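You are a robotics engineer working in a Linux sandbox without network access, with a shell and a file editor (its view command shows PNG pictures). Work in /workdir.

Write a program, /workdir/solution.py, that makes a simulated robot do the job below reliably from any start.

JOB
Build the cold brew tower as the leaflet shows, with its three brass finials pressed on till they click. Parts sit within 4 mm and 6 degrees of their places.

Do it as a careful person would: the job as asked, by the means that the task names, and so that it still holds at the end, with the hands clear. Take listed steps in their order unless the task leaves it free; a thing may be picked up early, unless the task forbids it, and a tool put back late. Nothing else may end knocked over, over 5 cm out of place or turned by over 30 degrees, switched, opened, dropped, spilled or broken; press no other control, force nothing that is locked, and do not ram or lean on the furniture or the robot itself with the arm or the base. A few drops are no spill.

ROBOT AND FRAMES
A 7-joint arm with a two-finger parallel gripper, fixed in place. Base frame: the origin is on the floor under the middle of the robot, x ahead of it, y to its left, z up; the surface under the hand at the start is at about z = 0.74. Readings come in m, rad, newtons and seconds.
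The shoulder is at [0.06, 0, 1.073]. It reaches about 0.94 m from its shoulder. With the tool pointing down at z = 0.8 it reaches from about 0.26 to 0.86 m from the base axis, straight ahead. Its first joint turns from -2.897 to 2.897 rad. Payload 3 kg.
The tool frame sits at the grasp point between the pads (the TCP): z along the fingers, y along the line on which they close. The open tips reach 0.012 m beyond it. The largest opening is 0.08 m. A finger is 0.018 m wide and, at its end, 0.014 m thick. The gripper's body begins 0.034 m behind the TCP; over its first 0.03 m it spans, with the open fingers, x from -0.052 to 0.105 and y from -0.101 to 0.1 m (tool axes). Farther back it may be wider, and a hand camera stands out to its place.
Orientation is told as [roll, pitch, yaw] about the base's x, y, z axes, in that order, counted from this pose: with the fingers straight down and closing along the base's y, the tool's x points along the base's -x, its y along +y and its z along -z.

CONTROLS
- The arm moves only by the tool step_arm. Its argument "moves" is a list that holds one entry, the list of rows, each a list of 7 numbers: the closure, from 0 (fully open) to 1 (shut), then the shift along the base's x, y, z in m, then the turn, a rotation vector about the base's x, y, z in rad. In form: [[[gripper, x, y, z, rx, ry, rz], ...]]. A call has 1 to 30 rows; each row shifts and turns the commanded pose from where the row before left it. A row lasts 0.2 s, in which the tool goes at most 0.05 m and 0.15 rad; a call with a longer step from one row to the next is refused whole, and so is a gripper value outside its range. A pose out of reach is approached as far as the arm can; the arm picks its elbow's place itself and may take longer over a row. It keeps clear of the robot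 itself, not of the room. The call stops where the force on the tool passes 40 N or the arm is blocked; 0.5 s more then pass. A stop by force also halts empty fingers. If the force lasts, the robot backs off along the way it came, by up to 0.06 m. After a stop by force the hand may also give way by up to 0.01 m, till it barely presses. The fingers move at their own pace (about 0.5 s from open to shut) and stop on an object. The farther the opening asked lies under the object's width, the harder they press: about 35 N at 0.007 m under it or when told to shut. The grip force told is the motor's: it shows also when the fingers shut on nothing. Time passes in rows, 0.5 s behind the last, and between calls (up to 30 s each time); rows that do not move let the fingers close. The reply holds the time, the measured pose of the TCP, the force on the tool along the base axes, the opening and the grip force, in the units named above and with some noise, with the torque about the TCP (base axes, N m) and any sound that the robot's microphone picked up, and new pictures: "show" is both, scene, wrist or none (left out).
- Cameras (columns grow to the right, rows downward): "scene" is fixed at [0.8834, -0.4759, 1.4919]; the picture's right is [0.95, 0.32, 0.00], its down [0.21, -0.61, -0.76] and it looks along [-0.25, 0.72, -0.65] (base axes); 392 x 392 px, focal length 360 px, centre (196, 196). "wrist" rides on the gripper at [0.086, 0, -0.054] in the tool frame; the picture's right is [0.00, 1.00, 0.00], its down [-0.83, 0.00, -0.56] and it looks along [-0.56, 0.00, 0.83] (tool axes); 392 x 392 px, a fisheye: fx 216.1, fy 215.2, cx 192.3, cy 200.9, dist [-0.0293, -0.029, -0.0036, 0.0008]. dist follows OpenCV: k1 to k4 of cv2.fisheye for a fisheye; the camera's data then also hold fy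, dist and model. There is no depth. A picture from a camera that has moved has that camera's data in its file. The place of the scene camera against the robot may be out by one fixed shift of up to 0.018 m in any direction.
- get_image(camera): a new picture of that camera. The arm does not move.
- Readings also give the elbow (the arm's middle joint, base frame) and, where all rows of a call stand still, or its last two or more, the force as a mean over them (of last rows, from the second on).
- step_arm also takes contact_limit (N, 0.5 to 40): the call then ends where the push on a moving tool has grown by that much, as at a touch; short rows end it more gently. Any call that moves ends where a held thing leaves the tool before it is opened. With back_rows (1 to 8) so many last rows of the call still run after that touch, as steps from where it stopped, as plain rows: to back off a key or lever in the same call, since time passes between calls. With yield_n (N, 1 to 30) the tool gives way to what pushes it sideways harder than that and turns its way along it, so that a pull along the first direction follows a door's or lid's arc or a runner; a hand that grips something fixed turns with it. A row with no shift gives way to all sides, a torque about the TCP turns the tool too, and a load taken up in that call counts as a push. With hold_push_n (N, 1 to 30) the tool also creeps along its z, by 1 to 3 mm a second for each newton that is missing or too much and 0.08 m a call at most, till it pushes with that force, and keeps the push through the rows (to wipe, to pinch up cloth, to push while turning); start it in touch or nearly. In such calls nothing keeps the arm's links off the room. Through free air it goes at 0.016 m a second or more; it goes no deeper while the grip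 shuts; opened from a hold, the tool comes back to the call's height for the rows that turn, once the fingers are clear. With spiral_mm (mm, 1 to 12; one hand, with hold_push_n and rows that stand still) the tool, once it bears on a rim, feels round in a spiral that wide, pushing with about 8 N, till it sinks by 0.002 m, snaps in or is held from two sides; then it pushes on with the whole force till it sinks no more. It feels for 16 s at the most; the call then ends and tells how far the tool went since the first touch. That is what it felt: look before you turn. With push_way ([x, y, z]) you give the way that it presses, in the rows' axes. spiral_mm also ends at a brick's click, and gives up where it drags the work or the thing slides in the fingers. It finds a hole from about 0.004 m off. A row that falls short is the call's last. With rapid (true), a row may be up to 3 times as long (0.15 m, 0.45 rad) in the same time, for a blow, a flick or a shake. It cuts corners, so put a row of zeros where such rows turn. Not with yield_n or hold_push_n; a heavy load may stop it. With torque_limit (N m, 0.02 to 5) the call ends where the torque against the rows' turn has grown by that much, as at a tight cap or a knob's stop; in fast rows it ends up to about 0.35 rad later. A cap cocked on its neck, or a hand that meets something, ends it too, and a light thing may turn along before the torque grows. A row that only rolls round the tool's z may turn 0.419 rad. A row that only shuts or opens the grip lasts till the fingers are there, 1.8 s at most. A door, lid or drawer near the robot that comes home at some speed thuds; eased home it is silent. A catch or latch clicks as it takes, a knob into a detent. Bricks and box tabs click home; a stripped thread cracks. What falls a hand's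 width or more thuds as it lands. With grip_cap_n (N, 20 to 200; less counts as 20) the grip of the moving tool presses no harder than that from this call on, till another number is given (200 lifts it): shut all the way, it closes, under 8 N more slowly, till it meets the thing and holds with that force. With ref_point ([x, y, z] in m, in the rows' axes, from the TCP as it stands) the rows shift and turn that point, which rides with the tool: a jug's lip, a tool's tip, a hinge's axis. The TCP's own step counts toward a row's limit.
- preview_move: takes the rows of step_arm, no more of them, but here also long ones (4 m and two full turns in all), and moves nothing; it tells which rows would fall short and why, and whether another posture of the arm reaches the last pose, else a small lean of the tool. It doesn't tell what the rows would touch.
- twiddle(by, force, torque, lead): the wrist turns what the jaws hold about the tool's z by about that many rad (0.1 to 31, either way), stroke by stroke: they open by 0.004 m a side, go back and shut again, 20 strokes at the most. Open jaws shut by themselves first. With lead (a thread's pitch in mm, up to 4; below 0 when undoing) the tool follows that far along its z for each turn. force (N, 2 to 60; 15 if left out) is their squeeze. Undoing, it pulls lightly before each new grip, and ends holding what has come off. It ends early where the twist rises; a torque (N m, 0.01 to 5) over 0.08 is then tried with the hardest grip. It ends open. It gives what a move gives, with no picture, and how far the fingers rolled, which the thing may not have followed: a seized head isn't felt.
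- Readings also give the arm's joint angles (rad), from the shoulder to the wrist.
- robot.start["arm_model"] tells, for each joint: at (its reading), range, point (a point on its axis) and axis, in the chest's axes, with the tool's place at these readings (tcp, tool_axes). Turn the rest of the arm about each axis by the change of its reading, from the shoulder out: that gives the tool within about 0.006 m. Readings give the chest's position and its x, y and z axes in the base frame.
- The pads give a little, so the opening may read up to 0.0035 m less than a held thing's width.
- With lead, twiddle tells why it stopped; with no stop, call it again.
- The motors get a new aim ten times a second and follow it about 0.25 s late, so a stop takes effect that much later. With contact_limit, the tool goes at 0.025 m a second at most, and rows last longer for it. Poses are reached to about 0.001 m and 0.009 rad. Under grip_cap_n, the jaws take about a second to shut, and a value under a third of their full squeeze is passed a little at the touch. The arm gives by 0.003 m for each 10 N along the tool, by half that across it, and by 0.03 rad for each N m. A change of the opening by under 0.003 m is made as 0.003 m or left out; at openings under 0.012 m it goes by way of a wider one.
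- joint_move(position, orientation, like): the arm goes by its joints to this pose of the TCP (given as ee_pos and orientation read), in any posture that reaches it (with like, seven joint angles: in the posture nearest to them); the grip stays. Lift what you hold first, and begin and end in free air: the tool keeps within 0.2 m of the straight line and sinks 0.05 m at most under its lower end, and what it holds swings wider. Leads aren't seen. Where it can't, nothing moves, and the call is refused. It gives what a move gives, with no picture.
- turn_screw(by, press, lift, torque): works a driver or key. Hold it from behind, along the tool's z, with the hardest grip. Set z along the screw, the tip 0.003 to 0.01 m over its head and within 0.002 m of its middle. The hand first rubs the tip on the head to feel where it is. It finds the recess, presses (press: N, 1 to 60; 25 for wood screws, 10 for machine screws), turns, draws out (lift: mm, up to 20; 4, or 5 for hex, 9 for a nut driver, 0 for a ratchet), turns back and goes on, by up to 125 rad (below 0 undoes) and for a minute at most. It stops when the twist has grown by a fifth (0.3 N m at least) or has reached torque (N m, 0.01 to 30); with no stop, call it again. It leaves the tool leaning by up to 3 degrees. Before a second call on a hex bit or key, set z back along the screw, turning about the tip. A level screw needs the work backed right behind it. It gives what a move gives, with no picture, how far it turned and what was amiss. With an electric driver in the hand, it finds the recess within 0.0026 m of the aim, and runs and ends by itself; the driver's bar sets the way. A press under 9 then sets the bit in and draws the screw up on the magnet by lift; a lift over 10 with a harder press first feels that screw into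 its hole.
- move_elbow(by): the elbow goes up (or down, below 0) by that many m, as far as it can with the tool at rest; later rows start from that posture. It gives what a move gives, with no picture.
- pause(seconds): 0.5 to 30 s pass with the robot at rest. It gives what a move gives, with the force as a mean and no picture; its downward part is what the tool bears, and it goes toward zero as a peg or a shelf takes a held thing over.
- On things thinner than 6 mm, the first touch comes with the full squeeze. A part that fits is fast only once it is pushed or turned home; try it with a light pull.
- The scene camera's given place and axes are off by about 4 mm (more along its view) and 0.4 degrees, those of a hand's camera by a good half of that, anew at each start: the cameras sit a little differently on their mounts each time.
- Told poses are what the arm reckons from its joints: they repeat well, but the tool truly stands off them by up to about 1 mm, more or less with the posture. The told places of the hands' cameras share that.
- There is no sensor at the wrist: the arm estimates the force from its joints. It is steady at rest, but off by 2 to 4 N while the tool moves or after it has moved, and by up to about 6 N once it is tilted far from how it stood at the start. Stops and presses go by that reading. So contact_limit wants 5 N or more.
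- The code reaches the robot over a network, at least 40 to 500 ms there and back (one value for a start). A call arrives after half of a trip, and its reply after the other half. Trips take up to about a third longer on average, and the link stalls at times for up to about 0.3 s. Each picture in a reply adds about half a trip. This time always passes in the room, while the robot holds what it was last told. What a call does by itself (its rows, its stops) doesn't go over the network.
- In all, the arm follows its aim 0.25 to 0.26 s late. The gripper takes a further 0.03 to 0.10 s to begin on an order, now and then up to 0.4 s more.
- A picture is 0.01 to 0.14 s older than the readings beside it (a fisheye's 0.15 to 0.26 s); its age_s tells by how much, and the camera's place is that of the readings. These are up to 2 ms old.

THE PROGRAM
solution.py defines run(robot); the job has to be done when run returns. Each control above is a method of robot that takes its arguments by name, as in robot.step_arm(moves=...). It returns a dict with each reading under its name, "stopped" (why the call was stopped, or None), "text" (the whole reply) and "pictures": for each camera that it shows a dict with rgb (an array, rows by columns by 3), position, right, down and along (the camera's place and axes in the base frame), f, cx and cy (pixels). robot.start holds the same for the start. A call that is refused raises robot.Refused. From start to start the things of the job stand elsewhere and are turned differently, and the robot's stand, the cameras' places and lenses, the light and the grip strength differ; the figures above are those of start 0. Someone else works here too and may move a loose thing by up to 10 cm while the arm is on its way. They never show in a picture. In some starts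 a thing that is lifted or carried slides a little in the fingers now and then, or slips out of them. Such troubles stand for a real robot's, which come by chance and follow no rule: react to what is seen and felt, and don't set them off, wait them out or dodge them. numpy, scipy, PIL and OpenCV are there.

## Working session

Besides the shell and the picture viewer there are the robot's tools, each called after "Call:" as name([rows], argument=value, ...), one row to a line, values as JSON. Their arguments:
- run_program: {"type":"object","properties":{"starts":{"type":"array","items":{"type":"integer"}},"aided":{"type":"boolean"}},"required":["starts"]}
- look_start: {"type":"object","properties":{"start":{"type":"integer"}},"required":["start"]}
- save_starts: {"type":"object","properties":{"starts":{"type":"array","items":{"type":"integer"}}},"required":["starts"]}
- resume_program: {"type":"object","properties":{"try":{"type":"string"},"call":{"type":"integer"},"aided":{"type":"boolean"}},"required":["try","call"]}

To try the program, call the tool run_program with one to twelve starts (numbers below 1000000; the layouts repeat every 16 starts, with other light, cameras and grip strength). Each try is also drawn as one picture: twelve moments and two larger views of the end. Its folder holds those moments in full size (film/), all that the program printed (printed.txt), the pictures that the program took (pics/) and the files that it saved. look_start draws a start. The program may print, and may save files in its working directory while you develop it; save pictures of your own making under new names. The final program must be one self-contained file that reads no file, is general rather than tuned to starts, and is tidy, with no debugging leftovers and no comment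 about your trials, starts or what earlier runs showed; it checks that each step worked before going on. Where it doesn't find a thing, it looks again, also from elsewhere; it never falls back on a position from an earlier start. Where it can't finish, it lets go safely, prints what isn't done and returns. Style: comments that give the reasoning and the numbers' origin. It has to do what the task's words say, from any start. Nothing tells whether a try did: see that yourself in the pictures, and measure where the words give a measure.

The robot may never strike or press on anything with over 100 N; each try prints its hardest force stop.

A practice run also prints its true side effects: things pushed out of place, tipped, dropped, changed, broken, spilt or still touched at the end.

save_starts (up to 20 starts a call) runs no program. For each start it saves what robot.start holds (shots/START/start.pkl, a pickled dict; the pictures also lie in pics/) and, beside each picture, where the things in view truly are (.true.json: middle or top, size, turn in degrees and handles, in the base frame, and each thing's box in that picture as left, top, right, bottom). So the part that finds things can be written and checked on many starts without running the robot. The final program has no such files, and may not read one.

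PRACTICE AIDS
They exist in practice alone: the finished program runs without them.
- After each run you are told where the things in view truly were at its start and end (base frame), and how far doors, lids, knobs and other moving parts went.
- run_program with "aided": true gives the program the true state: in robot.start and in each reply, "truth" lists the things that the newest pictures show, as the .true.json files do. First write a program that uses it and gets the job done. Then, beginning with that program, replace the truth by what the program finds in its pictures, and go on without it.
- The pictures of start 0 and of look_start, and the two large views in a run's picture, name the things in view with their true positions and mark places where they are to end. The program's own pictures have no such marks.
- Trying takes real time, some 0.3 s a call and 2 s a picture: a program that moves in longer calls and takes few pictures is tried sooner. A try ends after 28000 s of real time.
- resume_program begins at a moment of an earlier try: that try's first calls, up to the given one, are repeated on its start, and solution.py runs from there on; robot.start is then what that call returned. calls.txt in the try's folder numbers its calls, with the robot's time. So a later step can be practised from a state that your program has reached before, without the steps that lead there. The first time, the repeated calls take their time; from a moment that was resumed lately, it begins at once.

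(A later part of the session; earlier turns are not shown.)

View /workdir/runs/040_start110/film.png

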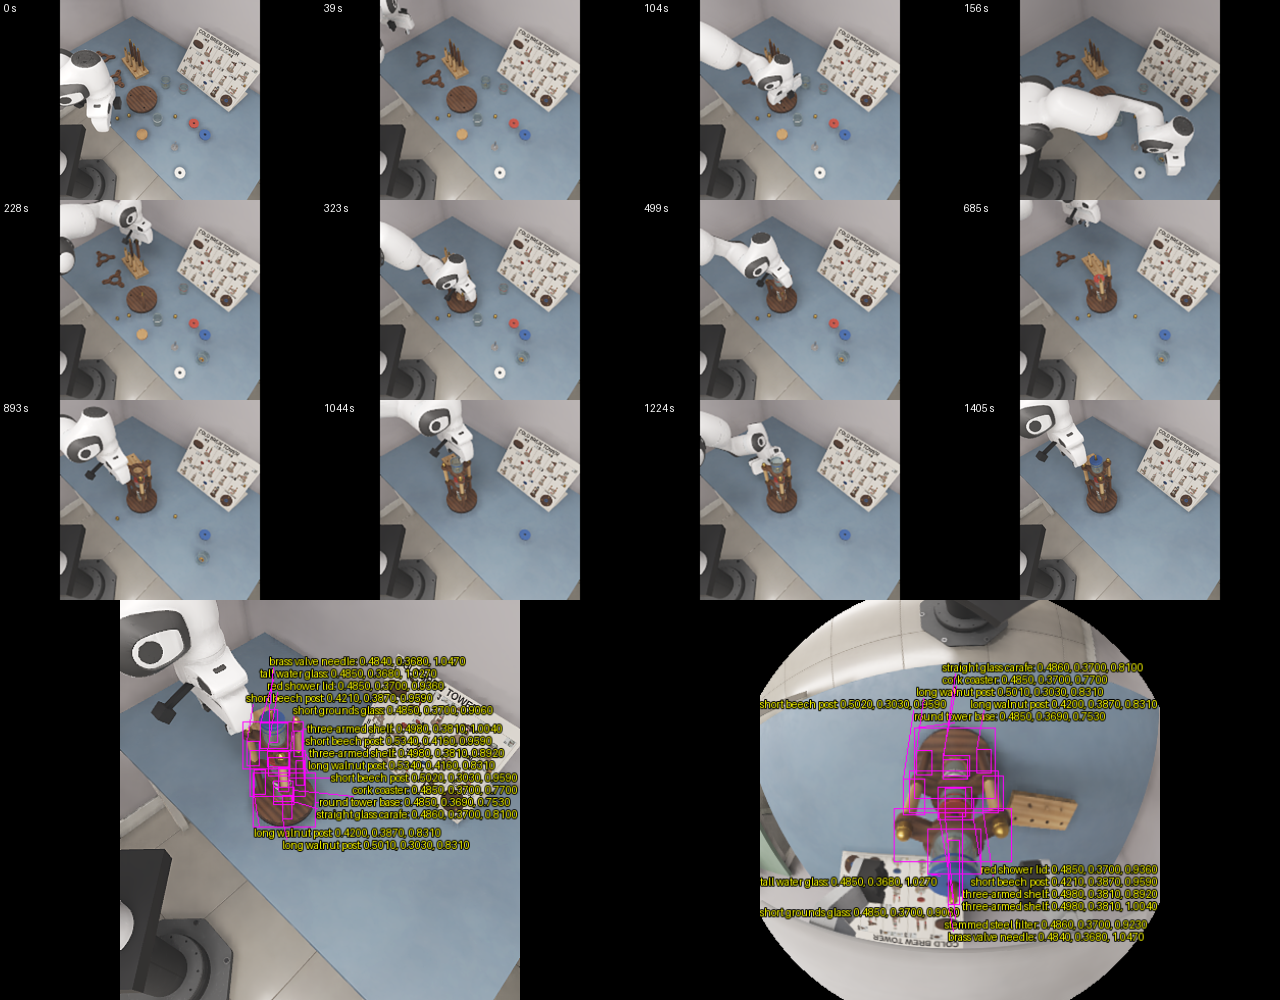

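```bash
cd /workdir; cat src/b_view.py
```

```text
# --------------------------------------------------------------------------
# Pictures, and fitting the outline of a part to their edges.
# --------------------------------------------------------------------------

FINGERS_DOWN = np.diag([-1.0, 1.0, -1.0])    # tool axes at orientation [0, 0, 0]


def tool_axes(reply):
    return Rotation.from_euler("xyz", reply["orientation"]).as_matrix() @ FINGERS_DOWN


def box_corners(x, y, z):
    return np.array([[a, b, c] for a in x for b in y for c in z])


class View:
    """A picture with its camera.  mount corrects the told camera: a shift and a
    turn in the camera's own axes, and a relative change of the focal length."""

    def __init__(self, reply, camera, mount):
        self.picture = picture = reply["pictures"][camera]
        left, _, right = np.linalg.svd([picture["right"], picture["down"], picture["along"]])
        self.told_axes = left @ right
        self.rgb = np.asarray(picture["rgb"], np.float32)
        smooth = cv2.GaussianBlur(self.rgb, (0, 0), 1.0)
        self.slopes = [cv2.Sobel(smooth, cv2.CV_32F, dx, 1 - dx, ksize=1) for dx in (1, 0)]
        self.remount(mount)
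        rows, columns = np.indices(self.rgb.shape[:2])
        self.free = np.ones(rows.shape, np.uint8)
        self.free[:3] = self.free[-3:] = self.free[:, :3] = self.free[:, -3:] = 0
        if camera == "wrist":
            self.mask_hand(reply, columns - picture["cx"], rows - picture["cy"])

    def remount(self, mount):
        self.eye = self.picture["position"] + mount[:3] @ self.told_axes
        self.axes = Rotation.from_rotvec(mount[3:6]).as_matrix() @ self.told_axes
        self.focal = (1 + mount[6]) * np.array([self.picture["f"], self.picture.get("fy", self.picture["f"])])

    def mask_hand(self, reply, du, dv):
        """Blank the lens's black rim, the gripper's body and the two fingers."""
        self.free[(np.hypot(du, dv) > 210) | (dv > 144 - 0.0022 * du ** 2)] = 0
        inner = reply["opening"] / 2
        for side in (-1, 1):
            pad = box_corners((-0.011, 0.011), (inner, inner + 0.018), (-0.010, 0.014))
            root = box_corners((-0.013, 0.013), (inner + 0.002, inner + 0.034), (-0.036,))
            corners = np.vstack([pad, root]) * [1, side, 1] @ tool_axes(reply).T + reply["ee_pos"]
            cv2.fillConvexPoly(self.free, cv2.convexHull(self.project(corners).round().astype(np.int32)), 0)

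    def project(self, points):
        local = (points - self.eye) @ self.axes.T
        off = np.hypot(local[..., 0], local[..., 1]) + 1e-12
        angle = np.minimum(np.arctan2(off, local[..., 2]), 1.5)
        if self.picture.get("model") == "fisheye":
            radius = angle * np.polyval([*self.picture["dist"][::-1], 1], angle ** 2)
        else:
            radius = np.tan(angle)
        centre = [self.picture["cx"], self.picture["cy"]]
        return centre + self.focal * local[..., :2] * (radius / off)[..., None]

    def shows(self, uv):
        return sample(self.free, uv, cv2.INTER_NEAREST) > 0

    def evidence(self, uv, normal):
        """Near 1 where the colour steps across the outline; near 0 on grain, which
        makes steps of under 4 levels, and on edges that run another way."""
        right, down = (sample(slope, uv) for slope in self.slopes)
        across = ((right * normal[..., :1] + down * normal[..., 1:]) ** 2).sum(-1)
        along = (right ** 2 + down ** 2).sum(-1) - across
        return across / (across + 4 * along + 4.0 ** 2)

    def edge_near(self, uv, normal, reach):
        """Offset along each normal to the best colour step, and its strength."""
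        steps = np.arange(-reach - 1, reach + 1.01, 0.5)
        line = uv[:, None] + steps[:, None] * normal[:, None]
        tangent = normal[:, None, ::-1] * [1, -1]
        profile = np.mean([sample(self.rgb, line + k * tangent) for k in (-2, -1, 0, 1, 2)], 0)
        slope = np.linalg.norm(profile[:, 2:] - profile[:, :-2], axis=2)
        before, here, after = slope[:, :-2], slope[:, 1:-1], slope[:, 2:]
        peaks = here * (here >= before) * (here >= after)
        best = np.arange(len(uv)), (peaks * np.exp(-0.5 * (steps[2:-2] / reach) ** 2)).argmax(1)
        bend = np.minimum(before - 2 * here + after, -1e-6)[best]
        refine = np.clip(0.25 * (before - after)[best] / bend, -0.5, 0.5)
        return steps[2:-2][best[1]] + refine, peaks[best]


def sample(image, uv, how=cv2.INTER_LINEAR):
    """The image's values at pixel positions given as one or two axes of points."""
    grid = np.asarray(uv, np.float32)
    values = cv2.remap(image, grid if grid.ndim == 3 else grid[None], None, how)
    return values if grid.ndim == 3 else values[0]


def hidden(points, eye, cylinders):
    """Which points lie behind one of the upright cylinders, seen from eye."""
    x, y, r, bottom, top = cylinders.T[:, :, None]
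    way = eye - points
    # The stretch of each sight line that runs at the cylinder's height, kept
    # 0.3 mm inside it so that a cylinder does not hide its own outline.
    rise = np.where(np.abs(way[:, 2]) < 1e-6, 1e-6, way[:, 2])
    ends = (np.stack([bottom + 3e-4, top - 3e-4]) - points[:, 2]) / rise
    first, last = np.maximum(ends.min(0), 0), np.minimum(ends.max(0), 1)
    dx, dy = points[:, 0] - x, points[:, 1] - y
    nearest = np.clip(-(dx * way[:, 0] + dy * way[:, 1]) / (way[:, 0] ** 2 + way[:, 1] ** 2 + 1e-12), first, last)
    return ((first < last) & (np.hypot(dx + nearest * way[:, 0], dy + nearest * way[:, 1]) < r - 3e-4)).any(0)


def visible_outline(view, part, others):
    """Outline points of the part that the view shows, in the part's frame, and
    their normals in the picture."""
    eye = (view.eye - part.at) @ part.axes
    points, tangents = part.looks.outline(eye)
    uv = view.project(part.point(points))
    along = view.project(part.point(points + 1e-4 * tangents)) - uv
    normals = along[:, ::-1] * [1, -1] / (np.linalg.norm(along, axis=1, keepdims=True) + 1e-12)
    seen = view.shows(uv)
    seen &= ~hidden(part.point(points), view.eye, cylinders_of(o for o in others if not o.looks.clear))
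    if not part.looks.clear:
        seen &= ~hidden(points, eye, np.array(part.shape.solid, float))
    return points[seen], normals[seen]


def nudged(part, change, frame, pivot):
    """The part shifted and turned about pivot; change is told in frame's axes."""
    rotation = Rotation.from_rotvec(frame @ change[3:6]).as_matrix()
    return replace(part, at=pivot + rotation @ (part.at - pivot) + frame @ change[:3], axes=rotation @ part.axes)


def fit_edges(views, others, apply, start, spread, reaches):
    """Robust Gauss-Newton fit of an outline to the edges of some views.

    apply(values) gives the part for the unknowns; spread is how far each may
    be from zero.  Returns the values and the share of the outline that lies
    on an edge."""
    values, free = np.array(start, float), np.flatnonzero(spread)
    support = 0.0
    for reach in reaches:
        part, found = apply(values), []
        for view in views:
            points, normals = visible_outline(view, part, others)
            if len(points):
                uv = view.project(part.point(points))
                offset, strength = view.edge_near(uv, normals, reach)
                found.append((view, points, normals, uv + offset[:, None] * normals, strength))
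        if sum(len(f[1]) for f in found) < 12:
            return values, 0.0

        def misses(trial):
            moved = apply(trial)
            return np.concatenate([((view.project(moved.point(points)) - edge) * normals).sum(1)
                                   for view, points, normals, edge, _ in found])

        strength = np.concatenate([f[4] for f in found])
        trust = strength ** 2 / (strength ** 2 + 6.0 ** 2)    # grain alone makes steps of about 3 levels
        miss = misses(values)
        slopes = np.stack([(misses(values + 1e-5 * np.eye(len(values))[i]) - miss) / 1e-5 for i in free], 1)
        step = np.zeros(len(free))
        for _ in range(6):
            weight = trust / (1 + ((miss + slopes @ step) / (0.2 * reach)) ** 2)
            normal = slopes.T @ (slopes * weight[:, None]) + np.diag(spread[free] ** -2)
            step = -np.linalg.solve(normal, slopes.T @ (weight * miss) + values[free] / spread[free] ** 2)
        values[free] += step
        evidence = np.concatenate([view.evidence(edge, normals) for view, _, normals, edge, _ in found])
        support = np.mean((np.abs(miss + slopes @ step) < 0.8) * evidence)
    return values, support


def try_placings(views, part, others, search, frame=np.eye(3), pivot=None):
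    """Try the part shifted and turned by all combinations of the values in search, a
    list of (index, values).  Returns the three best distinct ones with their merit,
    which is by how many outline points more than chance (one in five) lie on edges."""
    pivot = part.at if pivot is None else pivot
    cells = np.indices([len(values) for _, values in search]).reshape(len(search), -1).T
    grid, merit, best = np.zeros((len(cells), 6)), np.zeros(len(cells)), []
    for column, (index, values) in enumerate(search):
        grid[:, index] = values[cells[:, column]]
    rotations = Rotation.from_rotvec(grid[:, 3:] @ frame.T).as_matrix().transpose(0, 2, 1)
    shifts = pivot + grid[:, None, :3] @ frame.T
    for view in views:
        points, normals = visible_outline(view, part, others)
        for some in np.array_split(np.arange(len(grid)), 1 + len(grid) // 2000) if len(points) else ():
            placed = (part.point(points) - pivot) @ rotations[some] + shifts[some]
            merit[some] += (view.evidence(view.project(placed), normals) - 0.2).sum(1)
    for _ in range(3):
        best.append((merit.max(), grid[merit.argmax()]))
        merit[np.abs(cells - cells[merit.argmax()]).max(1) <= 1] = -np.inf
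    return best


def measure(views, part, others, spread, search=(), frame=np.eye(3), pivot=None):
    """Find the part near where it is believed to be.

    spread holds the likely errors of its shift and turn in frame's axes (0 for
    none).  Rings lie close together, so several placings from the search get a
    fit.  Returns the corrected part and the share of its outline that was found."""
    pivot = part.at if pivot is None else pivot
    starts = [np.zeros(6)] + [change for _, change in (try_placings(views, part, others, search, frame, pivot) if search else ())]
    fits = [fit_edges(views, others, lambda v: nudged(part, v, frame, pivot), start, np.array(spread, float),
                      (3, 2, 2, 1.5, 1.5)) for start in starts]
    # A fit from the believed place wins a near tie.
    values, support = fits[np.argmax([fit[1] + 0.04 * (number == 0) for number, fit in enumerate(fits)])]
    return nudged(part, values, frame, pivot), support


def in_sight(view, part, others):
    """The share of the part's outline that the view should show."""
    whole = part.looks.outline((view.eye - part.at) @ part.axes)[0]
    return len(visible_outline(view, part, others)[0]) / len(whole)


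def span(reach, step):
    return np.arange(-reach, reach + step / 2, step)


def calibrate(views, base, others, mount, doubt):
    """Fit the wrist camera's mount and the base's place to views of the base;
    mount is the best guess so far, and doubt scales how far it may be out.
    Returns the mount, the base and the share of its outline that was found."""
    base = resting("base", base.at, base.yaw)

    def apply(values):
        for view in views:
            view.remount(mount + values[6:])
        return nudged(base, values, np.eye(3), base.at)

    # Each view is first matched on its own, as the mount may be off by 1 cm.
    marks = np.vstack([heading(THIRDS) * PITCH, heading(THIRDS + np.pi) * PITCH]) + 0.026 * UP
    search = [(0, span(0.016, 0.002)), (1, span(0.016, 0.002)), (5, span(0.08, 0.04))]
    pixels = []
    for view in views:
        found, _ = measure([view], base, others, (0.01, 0.01, 0.005, 0, 0, 0.1), search)
        pixels.append(view.project(found.point(marks)))
    # The camera sits some 3 mm and 0.3 degrees off its told place.
    spread = np.r_[0.01, 0.01, 1e-6, 1e-6, 1e-6, 0.1, doubt * np.array([0.003] * 3 + [0.005] * 3 + [0.002])]

    def misses(scaled):
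        points = apply(scaled * spread).point(marks)
        return np.r_[np.ravel([view.project(points) - uv for view, uv in zip(views, pixels)]), 0.2 * scaled]

    start = least_squares(misses, np.zeros(13), loss="soft_l1", f_scale=0.5).x * spread
    values, support = fit_edges(views, others, apply, start, spread, (2, 2, 1.5, 1.5))
    return mount + values[6:], apply(values), support
```

```bash
cd /workdir; cat src/c_map.py
```

```text
# --------------------------------------------------------------------------
# Finding things on the table, to within a few millimetres.
# --------------------------------------------------------------------------

CELL = 0.002
SEEN = 0.33            # share of an outline that must lie on edges; chance gives up to 0.27
LEAFLET_HALF = 0.21    # the leaflet is an A3 sheet that leans back by 30 degrees

RODS = ("walnut post", "beech post", "needle", "filter")
# Bigger and plainer things come first, as each find blanks out its place.
LOOSE_KINDS = ["shelf", "shelf", "red lid", "blue lid", "coaster", "white lid", "grounds glass",
               "water glass", "filter", "finial", "finial", "finial", "carafe"]


def ramp(value, low, high):
    return np.clip((value - low) / (high - low), 0, 1)


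def tints(rgb):
    """Warmth (red over blue), greenness and lightness as logarithms, so that
    light and colour cast only add a constant to them."""
    red, green, blue = np.moveaxis(np.log(rgb + 6), -1, 0)
    return np.stack([red - blue, green - (red + blue) / 2, (red + green + blue) / 3], -1)


def mean_over(image, inside, reach):
    """Mean of the image over a figure round each cell; inside(x, y) draws it."""
    kernel = inside(*np.meshgrid(*[span(CELL * np.ceil(reach / CELL), CELL)] * 2)).astype(np.float32)
    return cv2.filter2D(image.astype(np.float32), -1, kernel / kernel.sum())


def ring_mean(image, inner, outer):
    return mean_over(image, lambda x, y: (np.hypot(x, y) >= inner) & (np.hypot(x, y) <= outer), outer)


def box_mean(image, yaw, xs, ys):
    def inside(x, y):
        along, across = x * np.cos(yaw) + y * np.sin(yaw), y * np.cos(yaw) - x * np.sin(yaw)
        return (along >= xs[0]) & (along <= xs[1]) & (across >= ys[0]) & (across <= ys[1])
    return mean_over(image, inside, np.hypot(np.abs(xs).max(), np.abs(ys).max()))


class TableMap:
    """Views laid over each other as seen from straight above.  What is at the
    chosen height comes out sharp; colours are told against the table's."""

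    def __init__(self, views, middle, reach):
        x, y = np.meshgrid(middle[0] + span(reach, CELL), middle[1] + span(reach, CELL))
        self.cells = np.stack([x, y, np.full_like(x, TABLE)], -1)
        self.views = [(view, self.against_table(view)) for view in views]
        self.layers = {}

    @staticmethod
    def against_table(view):
        """The table is the one large bluish surface under the camera."""
        colours = tints(view.rgb)
        under = np.stack(np.meshgrid(span(0.6, 0.01), span(0.6, 0.01), [0.0]), -1)[:, :, 0]
        uv = view.project(under * (view.eye[2] - TABLE + 0.1) / 0.4 + [*view.eye[:2], TABLE])
        seen = sample(colours, uv)[view.shows(uv)]
        cool = np.percentile(seen[:, 0], 10)
        return colours - np.median(seen[np.abs(seen[:, 0] - cool) < 0.1], 0)

    def layer(self, height):
        """Warmth, greenness and lightness on a level plane; near views count most."""
        if height not in self.layers:
            total, weights = np.zeros(self.cells.shape, np.float32), np.zeros(self.cells.shape[:2], np.float32)
            for view, colours in self.views:
                reach = 2.5 * (view.eye[2] - TABLE)
                near = np.ix_(np.abs(self.cells[:, 0, 1] - view.eye[1]) < reach,
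                              np.abs(self.cells[0, :, 0] - view.eye[0]) < reach)
                points = self.cells[near] + height * UP
                if points.size:
                    uv = view.project(points)
                    weight = view.shows(uv) * (0.3 / np.linalg.norm(points - view.eye, axis=-1)) ** 4
                    total[near] += weight[..., None] * sample(colours, uv)
                    weights[near] += weight
            unseen = weights == 0
            total[unseen], weights[unseen] = (0.3, 0, -2), 1    # nothing in the kit is this dark
            self.layers[height] = np.moveaxis(total / weights[..., None], -1, 0)
        return self.layers[height]

    def bare(self, height=0.0):
        warm, green, light = self.layer(height)
        return ramp(np.abs(warm), 0.18, 0.09) * ramp(light, -1.2, -0.9)

    def walnut(self, height):
        warm, green, light = self.layer(height)
        return ramp(warm, 0.22, 0.4) * ramp(green, 0.0, -0.025) * ramp(green, -0.2, -0.13) * ramp(light, 0.2, 0.0)

    def band(self, signal, r):
        """How much a thin circle stands out on both sides, all the way round."""
        stands_out = []
        for middle in np.arange(8) * np.pi / 4:
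            inner, on, outer = (
                mean_over(signal, lambda x, y: (np.abs(np.hypot(x, y) - radius) < 0.0014)
                          & (np.abs(wrap(np.arctan2(y, x) - middle)) < np.pi / 8), r + 0.006)
                for radius in (r - 0.0045, r, r + 0.0045))
            stands_out.append(on - np.maximum(inner, outer))
        return np.sort(stands_out, 0)[1:-1].mean(0)

    def score(self, kind, yaw):
        """How well the kind fits at each cell: about 1 on it, about 0 elsewhere.
        The limits lie between the table's colour and that of the material."""
        if kind == "base":
            return ring_mean(self.walnut(0.026), 0, 0.085) - ring_mean(self.walnut(0.026), 0.1, 0.115)
        if kind == "shelf":
            wood = self.walnut(0.012)
            arms = np.min([box_mean(wood, yaw + third, (0.04, 0.078), (-0.012, 0.012)) for third in THIRDS], 0)
            gaps = np.mean([box_mean(wood, yaw + third, (-0.075, -0.05), (-0.02, 0.02)) for third in THIRDS], 0)
            return (arms + ring_mean(wood, 0.026, 0.038)) / 2 - (gaps + ring_mean(wood, 0, 0.014)) / 2
        if kind == "rack":
            warm, green, _ = self.layer(0.024)
            wood = ramp(warm, 0.4, 0.65) * ramp(green, -0.05, -0.01)
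            return 2 * box_mean(wood, yaw, (-0.1, 0.1), (-0.05, 0.05)) - 1.6 * box_mean(wood, yaw, (-0.115, 0.115), (-0.065, 0.065))
        if kind == "leaflet":    # the middle of its foot line, with yaw pointing into it
            warm, _, light = self.layer(0.0)
            paper = ramp(warm, 0.1, 0.2) * ramp(light, -0.05, 0.15)    # so are floor and wall, beyond the table
            return (box_mean(paper, yaw, (0, 0.03), (-LEAFLET_HALF, LEAFLET_HALF)) * (self.inland > 0.05)
                    * box_mean(self.bare(), yaw, (-0.02, 0), (-LEAFLET_HALF, LEAFLET_HALF)))
        shape = SHAPES[kind]
        r = shape.solid[0][2]
        if shape.clear:
            warm, green, _ = self.layer(round(np.mean([edge[0][0, 2] for edge in shape.edges[:2]]), 3))
            signal = {"carafe": 40 * warm, "grounds glass": 10 * warm - 20 * green,
                      "water glass": -20 * warm - 20 * green}[kind]
            green = self.layer(0.03)[1]    # the glass itself is a little greener than the table
            tint = ramp(ring_mean(green, 0, r) - np.minimum(ring_mean(green, r + 0.01, r + 0.025), 0.01), -0.004, 0.012)
            band = self.band(signal, r) * (0.2 + 0.8 * tint if kind == "carafe" else 1)
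            disc = ramp(ring_mean(green, 0.012, r) - np.maximum(ring_mean(green, r + 0.004, r + 0.015), 0), 0, 0.03)
            return (np.maximum(band, 0) + 0.5 * disc) * ramp(ring_mean(self.bare(), 0, 0.05), 0.15, 0.45)
        if shape.height > 0.1:    # only on its axis is a post wood or brass at every height
            slices = [ramp(self.layer(height)[0], 0.2, 0.4) for height in (0.025, 0.06, 0.095)]
            return (np.min([ring_mean(cut, 0, 0.7 * r) for cut in slices], 0)
                    - np.min([ring_mean(cut, r + 0.005, r + 0.012) for cut in slices], 0))
        height = {"filter": 0.004, "finial": 0.012}.get(kind, 0.016)
        warm, green, light = self.layer(height)
        pale = ramp(warm, 0.08, 0.15) * ramp(warm, 0.5, 0.35)
        material = {"red lid": ramp(warm, 0.3, 0.6) * ramp(green, -0.12, -0.2),
                    "blue lid": ramp(warm, -0.15, -0.3),
                    "coaster": ramp(warm, 0.5, 0.68) * ramp(green, -0.05, -0.015),
                    "white lid": pale * ramp(light, 0.1, 0.35),
                    "filter": pale * ramp(light, -0.5, -0.25),
                    "finial": ramp(warm, 0.35, 0.65) * ramp(green, -0.01, 0.04)}[kind]
        hole = 0.009 if kind.endswith("lid") else 0
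        return (ring_mean(material, hole, r - 0.001) - ring_mean(material, r + 0.004, r + 0.012)) \
            * ramp(ring_mean(self.bare(), r + 0.01, r + 0.03), 0.1, 0.3)

    @cached_property
    def inland(self):
        """Distance from each cell to the table's edge; negative off the table."""
        bare = cv2.morphologyEx((self.bare() > 0.5).astype(np.uint8), cv2.MORPH_OPEN, np.ones((9, 9), np.uint8))
        patches = cv2.findContours(bare, cv2.RETR_EXTERNAL, cv2.CHAIN_APPROX_SIMPLE)[0]
        top = np.zeros_like(bare)
        cv2.fillConvexPoly(top, cv2.convexHull(max(patches, key=cv2.contourArea)), 1)
        return CELL * (cv2.distanceTransform(top, cv2.DIST_L2, 5) - cv2.distanceTransform(1 - top, cv2.DIST_L2, 5))

    def room(self, cylinders):
        """Distance from each cell to the nearest of the cylinders."""
        room = np.full(self.cells.shape[:2], 1.0)
        for x, y, r, _, _ in cylinders:
            room = np.minimum(room, np.hypot(self.cells[..., 0] - x, self.cells[..., 1] - y) - r)
        return room

    def peaks(self, scores, yaws, count, length=0.0):
        """The best few distinct places for a thing so long, each with its yaw and score."""
        best, found = np.max(scores, 0), []
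        for _ in range(count):
            cell = np.unravel_index(best.argmax(), best.shape)
            yaw = yaws[np.argmax([score[cell] for score in scores])]
            found.append((self.cells[cell], yaw, best[cell]))
            axis = self.cells[cell] + span(length / 2, 0.005)[:, None] * heading(yaw)
            best[self.room([(x, y, 0.012, 0, 0) for x, y, _ in axis]) < 0] = -np.inf
        return found

    def places(self, kind, others, count, yaws=None):
        """The likeliest places for the kind that are not taken by others, with their scores."""
        yaws = np.arange(0, PERIODS.get(kind, 0.1), 0.2) if yaws is None else yaws
        allowed = self.room(cylinders_of(others)) > SHAPES[kind].solid[0][2] - 0.005
        scores = [self.score(kind, yaw) * allowed for yaw in yaws]
        return [(resting(kind, cell, yaw), score) for cell, yaw, score in self.peaks(scores, yaws, count)]

    def find(self, kind, others):
        """The best place for the kind, and its score."""
        best = self.places(kind, others, 1)[0]
        return self.places(kind, others, 1, best[0].yaw + span(0.09, 0.03))[0] if kind in PERIODS else best

    def rods(self, kind, others, room, count):
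        """Where the newest view shows two parallel edges, as far apart as the sides
        of the kind when it lies on the table, with something strange between them."""
        (view, colours), shape = self.views[-1], SHAPES[kind]
        _, _, r, bottom, top = shape.walls[0]
        axis = self.cells + (resting(kind, SHOULDER, 0, *shape.lies).middle[2] - TABLE) * UP
        weight = np.array([(1 + 0.7 * strangeness(view, colours, row, others, room)) * view.shows(view.project(row)) for row in axis])
        weight *= room.is_free(self.cells)
        yaws, scores = np.arange(60) * np.pi / 60, []
        for fan in yaws.reshape(-1, 5):    # an edge's direction need only be right to 0.1 rad
            across = np.cross(heading(fan[2]), axis - view.eye)
            across *= r / np.linalg.norm(across, axis=-1, keepdims=True)
            left, right = view.project(axis + across), view.project(axis - across)
            normal = (left - right) / (np.linalg.norm(left - right, axis=-1, keepdims=True) + 1e-9)
            both = np.sqrt(view.evidence(left, normal) * view.evidence(right, normal)) * weight
            scores += [box_mean(both, yaw, np.array([-0.5, 0.5]) * (top - bottom), (-0.0011, 0.0011)) for yaw in fan]
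        offset = (shape.height - top - bottom) / 2
        return [resting(kind, cell + offset * heading(way), way, *shape.lies)
                for cell, yaw, _ in self.peaks(scores, yaws, count, shape.height) for way in (yaw, yaw + np.pi)]


def strangeness(view, colours, points, others, room):
    """1 where the view shows wood or metal at the points although their sight lines
    end on the bare table, -1 where it shows the table, 0 where it cannot tell."""
    uv = view.project(points)
    ground = view.eye + (points - view.eye) * (TABLE - view.eye[2]) / (points[:, 2:] - view.eye[2])
    bare = room.is_free(ground) & ~hidden(ground, view.eye, cylinders_of(others) + [0, 0, 0.002, -0.01, 0.002])
    warm = ramp(sample(colours, uv)[:, 0], 0.08, 0.25)
    return view.shows(uv) * (warm * bare - (1 - warm) * ~hidden(points, view.eye, cylinders_of(others)))


def nearest_views(views, part):
    return sorted(views, key=lambda view: apart(view.eye, part.at))


def fit_standing(views, part, others, reach):
    """Measure a part that stands on a known floor, so far from where it is believed."""
    turns = part.kind in PERIODS
    search = [(0, span(reach, 0.002)), (1, span(reach, 0.002))] + [(5, span(0.12, 0.04))] * turns
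    return measure(views, part, others, (0.01, 0.01, 0.0006, 0, 0, 0.1 * turns), search)


def fit_lying(views, part, others):
    """Measure a part that lies flat; its ends are known less well than its sides."""
    search = [(0, span(0.25 * part.shape.height, 0.0025)), (1, span(0.006, 0.002)), (5, span(0.015, 0.003) / part.shape.height)]
    return measure(views, part, others, (0.02, 0.004, 0.0006, 0, 0, 0.2), search, turn(part.yaw), part.middle)


def toppled(place):
    """The ways in which a squat part may lie, about where it seems to stand."""
    return [resting(place.kind, place.at, yaw, lean) for lean in place.shape.lies
            for yaw in np.arange(0, 2 * np.pi, 0.014 / place.shape.height)]


def propped(rod, eye):
    """The ways in which a rod may rest that only seems to lie flat from eye: with
    one end raised, or on top of a shelf, the base or the rack."""
    ends, ways = np.array([0, rod.shape.height])[:, None] * UP, []
    for lean, floor in [(np.pi / 2 + tilt, 0) for tilt in span(0.425, 0.05)] + [(np.pi / 2, 0.012), (np.pi / 2, 0.025)]:
        heights = resting(rod.kind, eye, 0, lean, TABLE + floor).point(ends)[:, 2:]
        sights = rod.point(ends) - eye
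        foot, top = eye + sights * (heights - eye[2]) / sights[:, 2:]
        ways.append(resting(rod.kind, (foot + top) / 2, np.arctan2(*(top - foot)[1::-1]), lean, TABLE + floor))
    return ways


def likeliest(views, ways, others, room, aside):
    """The two best of some ways to lie, each shifted to where it fits best."""
    tried = []
    for part in ways:
        frame, search = turn(part.yaw), [(0, span(0.25 * part.shape.height, 0.0025)), (1, span(aside, 0.002))]
        merit, change = try_placings(views, part, others, search, frame)[0]
        tried.append((merit, nudged(part, change, frame, part.at)))
    return [part for _, part in sorted(tried, key=lambda trial: -trial[0]) if can_be(part, others, room)][:2]


def can_be(part, others, room):
    """Whether a part could rest so.  A known part may have lent it its edges, and
    then the two are in one place.  A lying part cannot run through another, and
    a propped one needs something to lean on."""
    x, y, r, bottom, top = cylinders_of(other for other in others if other.shape.clear == part.shape.clear or part.lying).T
    axis = part.point(np.linspace(0, part.shape.height, 21)[:, None] * UP)
    out = np.hypot(axis[:, :1] - x, axis[:, 1:2] - y) - r
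    over = np.maximum(axis[:, 2:] - top, bottom - axis[:, 2:])
    if (np.maximum(out + 0.2 * r, over)[10] < 0).any() or part.lowest < TABLE - 0.004 or not room.is_free(axis[10:11])[0]:
        return False
    flat = part.lowest < TABLE + 0.004 and any(abs(part.lean - lean) < 0.03 for lean in part.shape.lies)
    return not part.lying or -0.003 < np.maximum(out, over).min() < (1 if flat else part.shape.width / 2 + 0.004)


def recognise(views, part, others, room, middle, reach, guesses):
    """The pose of the part that puts most of its outline on edges, and the share
    that does.  Guesses are tried, and what the map shows round the middle."""
    table, shape = TableMap(views, middle, reach), part.shape
    fits = [fit_lying(views, guess, others) if guess.lying else fit_standing(views, guess, others, 0.016) for guess in guesses]
    for place, _ in table.places(part.kind, others, 3):
        yaw = part.yaw + wrap(place.yaw - part.yaw, PERIODS[part.kind]) if part.kind in PERIODS else 0.0
        fits.append(fit_standing(views, replace(place, axes=turn(yaw), shape=shape), others, 0.008))
        if part.kind not in RODS:    # about as broad as long, so its colour shows it lying too
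            fits += [fit_lying(views, way, others)
                     for way in likeliest(nearest_views(views, place)[:1], toppled(place), others, room, 0.016)]
    for rod in table.rods(part.kind, others, room, 3) if part.kind in RODS else ():
        fits.append(fit_lying(views, rod, others))
        for way in likeliest(views, propped(rod, views[-1].eye), others, room, 0.002):
            found, support = measure(views, way, others, (0.01, 0.004, 0.002, 0, 0.03, 0.1), (), turn(way.yaw), way.middle)
            fits.append((found, support - 0.04))    # more freedom always fits a little better
    rated = [(10.0, (part, 0.0))]    # under 10 points more than chance prove nothing
    for found, support in (fit for fit in fits if can_be(fit[0], others, room)):
        points = sum(len(visible_outline(view, found, others)[0]) for view in views)
        if part.kind in RODS and points:
            # Their edges are weak in their own shadow.  Their colour makes up for
            # that, and tells the long pin from the short tenon.
            axis = found.point(np.arange(0.001, shape.height, SPACING)[:, None] * UP)
            support += 0.4 * sum(strangeness(*seen, axis, others, room).sum() for seen in table.views) / points - 0.06
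        rated.append(((support - SEEN) * points, (found, support)))
    DEV.rated(rated)  #dev
    return max(rated, key=lambda rating: rating[0])[1]
```

```bash
cd /workdir; cat src/d_room.py
```

```text
# --------------------------------------------------------------------------
# Where the hand may go: reach, clearance, grips and routes.
# --------------------------------------------------------------------------

WRIST_REACH = 0.708         # shoulder to wrist; the links add up to 0.719
TWISTS = (-1.85, 3.4)       # tool yaw less azimuth that the last joint allows, 0.2 to spare
AMPLE = 0.012               # clearance beyond which a grip gets no better
TIGHT = 0.003               # least clearance that is accepted


def cross(a, b):
    return np.array([a[1] * b[2] - a[2] * b[1], a[2] * b[0] - a[0] * b[2], a[0] * b[1] - a[1] * b[0]])


def angle_about(axis, start, end):
    return np.arctan2(cross(start, end) @ axis, start @ end)


@dataclass
class Pose:
    """A pose of the tool.  At twist 0 the camera is on the robot's side of the
    fingers; a positive pitch raises the camera and tips the fingers toward it.
    It rolls only round a lying glass; else the pads stay flat on upright sides."""
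    tcp: np.ndarray
    yaw: float
    pitch: float = 0.0
    roll: float = 0.0

    @cached_property
    def axes(self):
        c, s = np.cos(self.roll), np.sin(self.roll)
        return turn(self.yaw) @ [[1, 0, 0], [0, c, -s], [0, s, c]] @ turn(0, self.pitch) @ FINGERS_DOWN

    @property
    def twist(self):
        """Counted within the last joint's travel, so it is unambiguous."""
        middle = np.mean(TWISTS)
        return middle + wrap(self.yaw - polar(self.tcp)[1] - middle)

    @property
    def camera(self):
        return self.tcp + self.axes @ [0.086, 0, -0.054]

    def sees(self, point):
        """Whether the point is well inside the wrist picture, which ends at 0.92 rad."""
        sight = (point - self.camera) @ self.axes
        return sight @ [-0.56, 0, 0.83] > np.cos(0.72) * np.linalg.norm(sight)

    def moved(self, shift):
        return replace(self, tcp=self.tcp + shift)

    def at_height(self, z):
        return self.moved((z - self.tcp[2]) * UP)

    @cached_property
    def links(self):
        """Wrist and elbow, the wrist's cross axis and the forearm's axis, with the
        elbow at its highest.  From the arm's model: the wrist lies 0.207 behind
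        the TCP and 0.088 aside, the links are 0.327 and 0.393 long, and the
        forearm's axis passes 0.21 rad over the elbow."""
        fingers, azimuth, dip = self.axes[:, 2], polar(self.tcp)[1], 0.5
        for _ in range(4):
            ahead, level = turn(azimuth, dip).T[:2]
            left = cross(ahead, fingers)
            if ahead @ fingers > 0.85 and left @ level < 0:    # the wrist bends back rather than rolling over
                left = -left
            left += 0.01 * (level - fingers * (level @ fingers))
            left /= np.linalg.norm(left)
            wrist = self.tcp - 0.207 * fingers - 0.088 * cross(fingers, left)
            (r, azimuth), rise = polar(wrist), wrist[2] - SHOULDER[2]
            length = min(np.hypot(r, rise), 0.719)
            dip = 0.21 - np.arctan2(rise, r) + np.arccos(min((length ** 2 + 0.393 ** 2 - 0.327 ** 2) / (2 * length * 0.393), 1))
        return wrist, wrist - 0.393 * turn(azimuth, dip - 0.21)[:, 0], left, turn(azimuth, dip)[:, 0]

    @property
    def wrist_angles(self):
        """The angles of the last three joints."""
        wrist, _, left, ahead = self.links
        across, fingers, level = self.axes[:, 1], self.axes[:, 2], heading(polar(wrist)[1] + np.pi / 2)
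        return (angle_about(ahead, level, left), angle_about(left, ahead, fingers),
                wrap(angle_about(fingers, left, across) + self.twist) - self.twist)

    def overreach(self):
        return np.linalg.norm(self.links[0] - SHOULDER) - WRIST_REACH

    def possible(self):
        if self.overreach() > 0 or polar(self.links[0])[0] < 0.17:    # nearer, the hand meets the robot's column
            return False
        # A wrist that is nearly straight cannot tilt sideways; it bends back by 0.57 at most.
        roll, bend, spin = self.wrist_angles
        return (abs(roll) < (1.8 if bend > 0.45 else 0.4) and bend > -0.35
                and TWISTS[0] <= min(self.twist, -spin) and max(self.twist, -spin) <= TWISTS[1])

    def within_reach(self):
        pose = self
        while pose.overreach() > 0 and polar(pose.tcp)[0] > 0.3:
            pose = pose.moved(-heading(polar(pose.tcp)[1]) * (pose.overreach() + 0.001))
        return pose


def facing(tcp, twist, pitch=0.0):
    return Pose(np.array(tcp, float), polar(tcp)[1] + twist, pitch)


def box_points(x, y, z, step=0.007):
    """Points on the faces of a box, as balls of no size."""
    axes = [np.linspace(*limits, int(np.ceil(abs(limits[1] - limits[0]) / step)) + 1) for limits in (x, y, z)]
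    grid = np.stack(np.meshgrid(*axes, [0.0], indexing="ij"), -1)[:, :, :, 0]
    skin = np.ones(grid.shape[:3], bool)
    skin[1:-1, 1:-1, 1:-1] = False
    return grid[skin]


# The hand in tool axes as balls (x, y, z, r), from the data sheet and from
# scene pictures: body, its thicker top, a box at the back, the camera with its
# stalk, then the arm's last link and the handle on it.
HAND = np.vstack([box_points((-0.021, 0.021), (-0.101, 0.101), (-0.035, -0.065), 0.009),
                  box_points((-0.028, 0.028), (-0.101, 0.101), (-0.08, -0.115), 0.014),
                  box_points((-0.053, -0.028), (-0.016, 0.016), (-0.048, -0.09), 0.009),
                  box_points((0.07, 0.112), (-0.016, 0.016), (-0.048, -0.09), 0.009),
                  [[0.045, 0, -0.1, 0.018], [0.07, 0, -0.095, 0.018], [0, 0, -0.15, 0.048],
                   [0, -0.06, -0.14, 0.036], [0, 0, -0.21, 0.06]]])
FINGER = np.vstack([box_points((-0.010, 0.010), (0, 0.015), (0.0127, -0.008), 0.005),
                    box_points((-0.011, 0.011), (0.002, 0.022), (-0.014, -0.019), 0.006),
                    box_points((-0.011, 0.011), (0.002, 0.027), (-0.025, -0.035), 0.006)])


def hand_balls(opening, held=None):
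    """The hand with its fingers, and with the part that it holds (in tool axes)."""
    finger = FINGER + [0, opening / 2, 0, 0]
    balls = [HAND, finger, finger * [1, -1, 1, 1]]
    for x, y, r, bottom, top in held.shape.solid if held else ():
        bottom -= max(held.shape.overlap - 0.02, 0)    # it may have slid by more than a route leaves free
        # Rings up the side, and more under the bottom, where a pin could strike.
        rings = [(r, z) for z in np.linspace(bottom, top, 2 + int((top - bottom) / 0.015))]
        for radius, z in rings + [(radius, bottom) for radius in np.arange(r - 0.009, 0, -0.009)]:
            points = held.point(heading(np.linspace(0, 2 * np.pi, 6 + int(radius / 0.002), False)) * radius + [x, y, z])
            balls.append(np.c_[points, np.zeros(len(points))])
    return np.vstack(balls)


# The forearm as balls (to the left of the wrist, back from it, r), from scene
# pictures.  It holds the wrist by a wide plate on its left.
FOREARM = np.array([[0, 0, 0.056], [0.04, 0, 0.06], [0.08, 0, 0.06], [0.095, 0.05, 0.042], [0.09, 0.09, 0.036],
                    [0.08, 0.135, 0.036], [0.05, 0.18, 0.046], [0, 0.22, 0.062], [0, 0.28, 0.062], [0, 0.34, 0.07]])
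SWAY = 0.012      # how far the forearm strays from the model with the elbow set right,
DRIFT = 0.032     # and after a long way, on which the elbow drifts aside


def forearm_balls(pose, slack):
    wrist, _, left, ahead = pose.links
    return np.c_[wrist + FOREARM[:, :1] * left - FOREARM[:, 1:2] * ahead, FOREARM[:, 2] + slack]


class Room:
    """The fixed surroundings: the leaflet, and the wall behind the table."""

    def __init__(self, table_map, leaflet):
        self.cells, self.inland, self.leaflet = table_map.cells, table_map.inland, leaflet
        self.caution = 0.0    # more room is left after each unforeseen contact

    def from_edge(self, points):
        cell = (points[..., :2] - self.cells[0, 0, :2]) / CELL
        return sample(self.inland, np.clip(cell, 0, len(self.inland) - 1))

    def from_leaflet(self, points):
        if self.leaflet is None:
            return np.ones(points.shape[:-1])
        inward, aside, up = np.moveaxis((points - self.leaflet.at) @ self.leaflet.axes, -1, 0)
        # A sheet that rises at 60 degrees to 0.26; its ends are known less well.
        return np.max([0.5 * up - 0.866 * inward - 0.003, np.abs(aside) - LEAFLET_HALF - 0.015, up - 0.27], 0)

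    def is_free(self, points):
        """Whether points are over the table and in front of the leaflet, by the
        few millimetres to which those are known."""
        return (self.from_edge(points) > 0.005) & (self.from_leaflet(points) > 0.005)

    def clearance(self, pose, balls, cylinders, slack=SWAY):
        """Least distance from hand and forearm to the cylinders and the room."""
        balls = np.vstack([np.c_[balls[:, :3] @ pose.axes.T + pose.tcp, balls[:, 3]], forearm_balls(pose, slack + self.caution)])
        points, radii = balls[:, :3], balls[:, 3]
        bulk = np.r_[:len(HAND), -len(FOREARM):0]    # only fingers and part are meant to come near the table
        least = min((self.from_leaflet(points) - radii).min(), (points[bulk, 2] - radii[bulk]).min() - TABLE)
        far = np.hypot(*(points - SHOULDER)[:, :2].T) > 0.9    # only there can the table end at a wall
        if far.any():
            least = min(least, (self.from_edge(points[far]) - radii[far]).min())
        low = points[:, 2] - radii < cylinders[:, 4].max(initial=0) + 0.05
        if low.any():
            points, radii = points[low].astype(np.float32), radii[low]
            corner = np.abs(cylinders[:, :2] - pose.tcp[:2]).max(1) - cylinders[:, 2]
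            x, y, r, bottom, top = cylinders[(corner < 0.22) | (cylinders[:, 4] > TABLE + 0.1)].T[:, :, None].astype(np.float32)
            out = np.hypot(points[:, 0] - x, points[:, 1] - y) - r
            over = np.maximum(points[:, 2] - top, bottom - points[:, 2])
            gaps = np.hypot(np.maximum(out, 0), np.maximum(over, 0)) + np.minimum(np.maximum(out, over), 0)
            least = (gaps - radii).min(initial=least)
        return least

    def shaft(self, pose, rise, balls, cylinders):
        """Least clearance on the way straight up from a pose."""
        if not pose.possible() or not pose.moved(rise * UP).possible():
            return -1.0
        least = 1.0
        for lift in np.linspace(0, rise, 2 + int(rise / 0.02)):
            least = min(least, self.clearance(pose.moved(lift * UP), balls, cylinders))
            if least < 0:
                break
        return least

    def risk(self, start, goal, held, cylinders):
        """What a fall of the held part between two poses may cost: more from high
        up, and most over other things or the table's edge."""
        points = np.array([pose.tcp + pose.axes @ held.middle for pose in [start] + sweep(start, goal)])
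        gaps = np.minimum(distance_to(points, cylinders), self.from_edge(points) - 0.03) - held.shape.radius
        return apart(start.tcp, goal.tcp) * (ramp(gaps, 0.015, -0.005).mean() + max(start.tcp[2], goal.tcp[2]) - TABLE)

    def stopover(self, start, goal, held, balls, cylinders):
        """A pose as low as the start, near the goal, by way of which the held part
        runs less risk than on the direct way; None if there is none."""
        ring = [facing(goal.at_height(start.tcp[2]).tcp + r * way, goal.twist, goal.pitch)
                for r in (0.17, 0.22, 0.28) for way in heading(np.arange(24) * np.pi / 12)]
        risks = [(self.risk(start, pose, held, cylinders) + self.risk(pose, goal, held, cylinders), pose)
                 for pose in ring if pose.possible() and apart(pose.tcp, start.tcp) > 0.05]
        direct = self.risk(start, goal, held, cylinders)
        return next((pose for risk, pose in sorted(risks, key=lambda option: option[0])
                     if risk < direct - 0.005 and self.shaft(pose, max(goal.tcp[2] - pose.tcp[2], 0), balls, cylinders) > 0.025), None)

    def route(self, start, goal, balls, cylinders):
        """Legs of poses from start to goal: up, across and down, as low as is
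        safe, and bowed toward the robot if the tower is in the way."""
        ends = [(pose, min(self.clearance(pose, balls, cylinders), 0.02)) for pose in (start, goal)]

        def spare(pose, slack):
            # 25 mm are wanted in passing; near the ends, what the ends allow.
            wanted = min([0.025 + self.caution]
                         + [gap - 0.002 + 0.3 * (apart(pose.tcp, end.tcp) + 0.1 * abs(wrap(pose.yaw - end.yaw)))
                            for end, gap in ends])
            return self.clearance(pose, balls, cylinders, slack) - wanted

        lowest, best = max(start.tcp[2], goal.tcp[2]), (-np.inf, None)
        far = apart(start.tcp, goal.tcp) > 0.11
        slacks = SWAY, DRIFT if far or abs(start.twist - goal.twist) > 0.3 else SWAY, SWAY
        if far:
            lowest = max(lowest, passing_height(start, balls), passing_height(goal, balls))
        options = [(height, bow) for height in np.arange(lowest, max(lowest, 1.25) + 0.01, 0.025) for bow in (0, 0.12, 0.3)]
        for height, bow in sorted(options, key=lambda option: option[0] + 0.6 * option[1]):
            high = start.at_height(height), goal.at_height(height)
            legs = [sweep(start, high[0]), sweep(*high, bow), sweep(high[1], goal)]
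            worst = np.inf
            for pose, slack in ((pose, slack) for leg, slack in zip(legs, slacks) for pose in leg):
                worst = min(worst, spare(pose, slack))
                if worst < best[0]:
                    break
            if worst >= 0:
                return legs
            best = max(best, (worst, legs), key=lambda b: b[0])
        if best[0] < -0.012:
            raise Trouble("no clear way for the hand")
        return best[1]


def passing_height(pose, balls):
    """Loose parts may be moved unseen, so long ways lead over the tallest (0.08)."""
    return TABLE + 0.09 - (balls[:, :3] @ pose.axes[2]).min()


def sweep(start, goal, bow=0.0):
    """Poses round the shoulder from start to goal, 2.5 cm or 0.1 rad apart."""
    first, last = (np.array([*polar(pose.tcp), pose.tcp[2], pose.twist, pose.pitch, pose.roll]) for pose in (start, goal))
    change = np.abs(last - first)
    length = np.linalg.norm(change[:3] * [1, max(first[0], last[0]), 1]) + 2 * bow
    count = int(np.ceil(max(length / 0.025, (change[1] + change[3:].sum()) / 0.1) - 1e-6))
    poses = []
    for share in np.arange(1, count + 1) / max(count, 1):
        r, azimuth, z, twist, pitch, roll = first + share * (last - first)
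        r = max(r - bow * np.sin(np.pi * share), min(r, 0.36))
        poses.append(Pose(heading(azimuth) * r + [*SHOULDER[:2], z], azimuth + twist, pitch, roll).within_reach())
    return poses


@dataclass(frozen=True)
class Grip:
    """How the tool stands to a part while that is upright.  arm is, for a shelf,
    the angle of the gripped arm from the tool's yaw.  Round parts are taken at
    their middle, or with the TCP a little behind it; a lying one maybe lower
    down than usual, or with the tool rolled round it."""
    kind: str
    pitch: float
    arm: float = 0.0
    behind: float = 0.0
    lower: float = 0.0
    roll: float = 0.0

    @property
    def opening(self):
        """5 mm a side to come straight down with, for which rolled jaws open wider."""
        return SHAPES[self.kind].width + 0.010 + 0.028 * abs(self.roll)

    @property
    def hold(self):
        """Height of the pads' middle over the part's foot: as low as the fingertips
        may go, with the end that is nearer to the palm still 3 mm from it."""
        shape, cos, sin = SHAPES[self.kind], np.cos(self.pitch), abs(np.sin(self.pitch))
        by_palm = [(top if cos > 0 else bottom) - (0.035 - r * sin) / cos for _, _, r, bottom, top in shape.solid]
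        return (max if cos > 0 else min)(shape.tips + tips_under_pads(self.pitch) - self.lower, *by_palm)

    def pose(self, part, yaw):
        pose = Pose(part.point([0, 0, self.hold]) + self.behind * heading(yaw), yaw, self.pitch + lean_toward(part, yaw), self.roll)
        if part.lying:    # the fingertips, 0.015 thick, stay 1 mm over what it lies on
            tips = tips_under_pads(pose.pitch) * np.cos(self.roll) + (self.opening / 2 + 0.015) * abs(np.sin(self.roll))
            back = UP - np.tan(self.roll) * heading(yaw + np.pi / 2)
            pose = pose.moved(max(part.lowest + 0.001 + tips - pose.tcp[2], 0) * back)
        if self.kind == "shelf":
            pose = pose.moved(0.053 * heading(yaw + self.arm))    # between the ring and the arm's hole
        return pose.moved(-0.003 * pose.axes[:, 2])    # the middle of the pads lies so far beyond the TCP

    def poses(self, part):
        if part.lying:
            yaws = part.yaw + np.array([0, np.pi])
        elif self.kind == "shelf":
            yaws = part.yaw + THIRDS - self.arm
        else:
            yaws = polar(part.at)[1] + np.arange(-10, 20) * np.pi / 18
        return [self.pose(part, yaw) for yaw in yaws]


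def tips_under_pads(pitch):
    """The fingertips end 0.0097 beyond the middle of the pads and are 0.018 wide."""
    return 0.0097 * abs(np.cos(pitch)) + 0.009 * abs(np.sin(pitch))


def lean_toward(part, yaw):
    """The pitch that a tool with this yaw needs to follow a lying part's lean."""
    return np.arctan2(part.axes[:, 2] @ heading(yaw), part.axes[2, 2]) if part.lying else 0.0


def in_tool(part, tcp, axes):
    return replace(part, at=(part.at - tcp) @ axes, axes=axes.T @ part.axes)


def in_room(held, tcp, axes):
    return replace(held, at=tcp + axes @ held.at, axes=axes @ held.axes)
```

```bash
cd /workdir; grep -l "joint_move refused" runs/0[234]*/notes.txt | wc -l; grep -h "^PRINT" runs/029*/notes.txt runs/03[2589]*/notes.txt | sed 's/^PRINT [a-z 0-9]*: //' | sed 's/[0-9.]\+/N/g' | sort | uniq -c | sort -rn | cut -c1-150; python3 -m pyflakes --version; python3 -c "import vulture" ; python3 -c "import pylint"; python3 -c "import pycodestyle"
```

```text
2
     56 PRINT The tower is builtN
     11 no room for a grip on the carafe
     10 the shelf slipped out of the fingers
     10 the finial slipped out of the fingers
      6 the blue lid slipped out of the fingers
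      6 no room for a grip on the finial
      5 no room for a grip on the needle
      4 the filter slipped out of the fingers
      4 the carafe slipped out of the fingers
      3 the water glass slipped out of the fingers
      2 the needle does not sit flat
      2 PRINT Not done: the carafe is not in place; still to be placed: carafe, white lid, lower shelf, grounds glass, filter, red lid, beech post N, 
      1 the walnut post slipped out of the fingers
      1 the red lid slipped out of the fingers
      1 the needle slipped out of the fingers
      1 the coaster slipped out of the fingers
      1 the beech post slipped out of the fingers
      1 out of reach, approached as far as the arm can
      1 PRINT Not done: the needle is not in place; still to be placed: needle, blue lid
      1 PRINT Not done: the finial N is not in place; still to be placed: finial N, water glass, needle, blue lid
python3.13: No module named pyflakes
Traceback (most recent call last):
  File "<string>", line 1, in <module>
    import vulture
ModuleNotFoundError: No module named 'vulture'
Traceback (most recent call last):
  File "<string>", line 1, in <module>
    import pylint
ModuleNotFoundError: No module named 'pylint'
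Traceback (most recent call last):
  File "<string>", line 1, in <module>
    import pycodestyle
ModuleNotFoundError: No module named 'pycodestyle'
```

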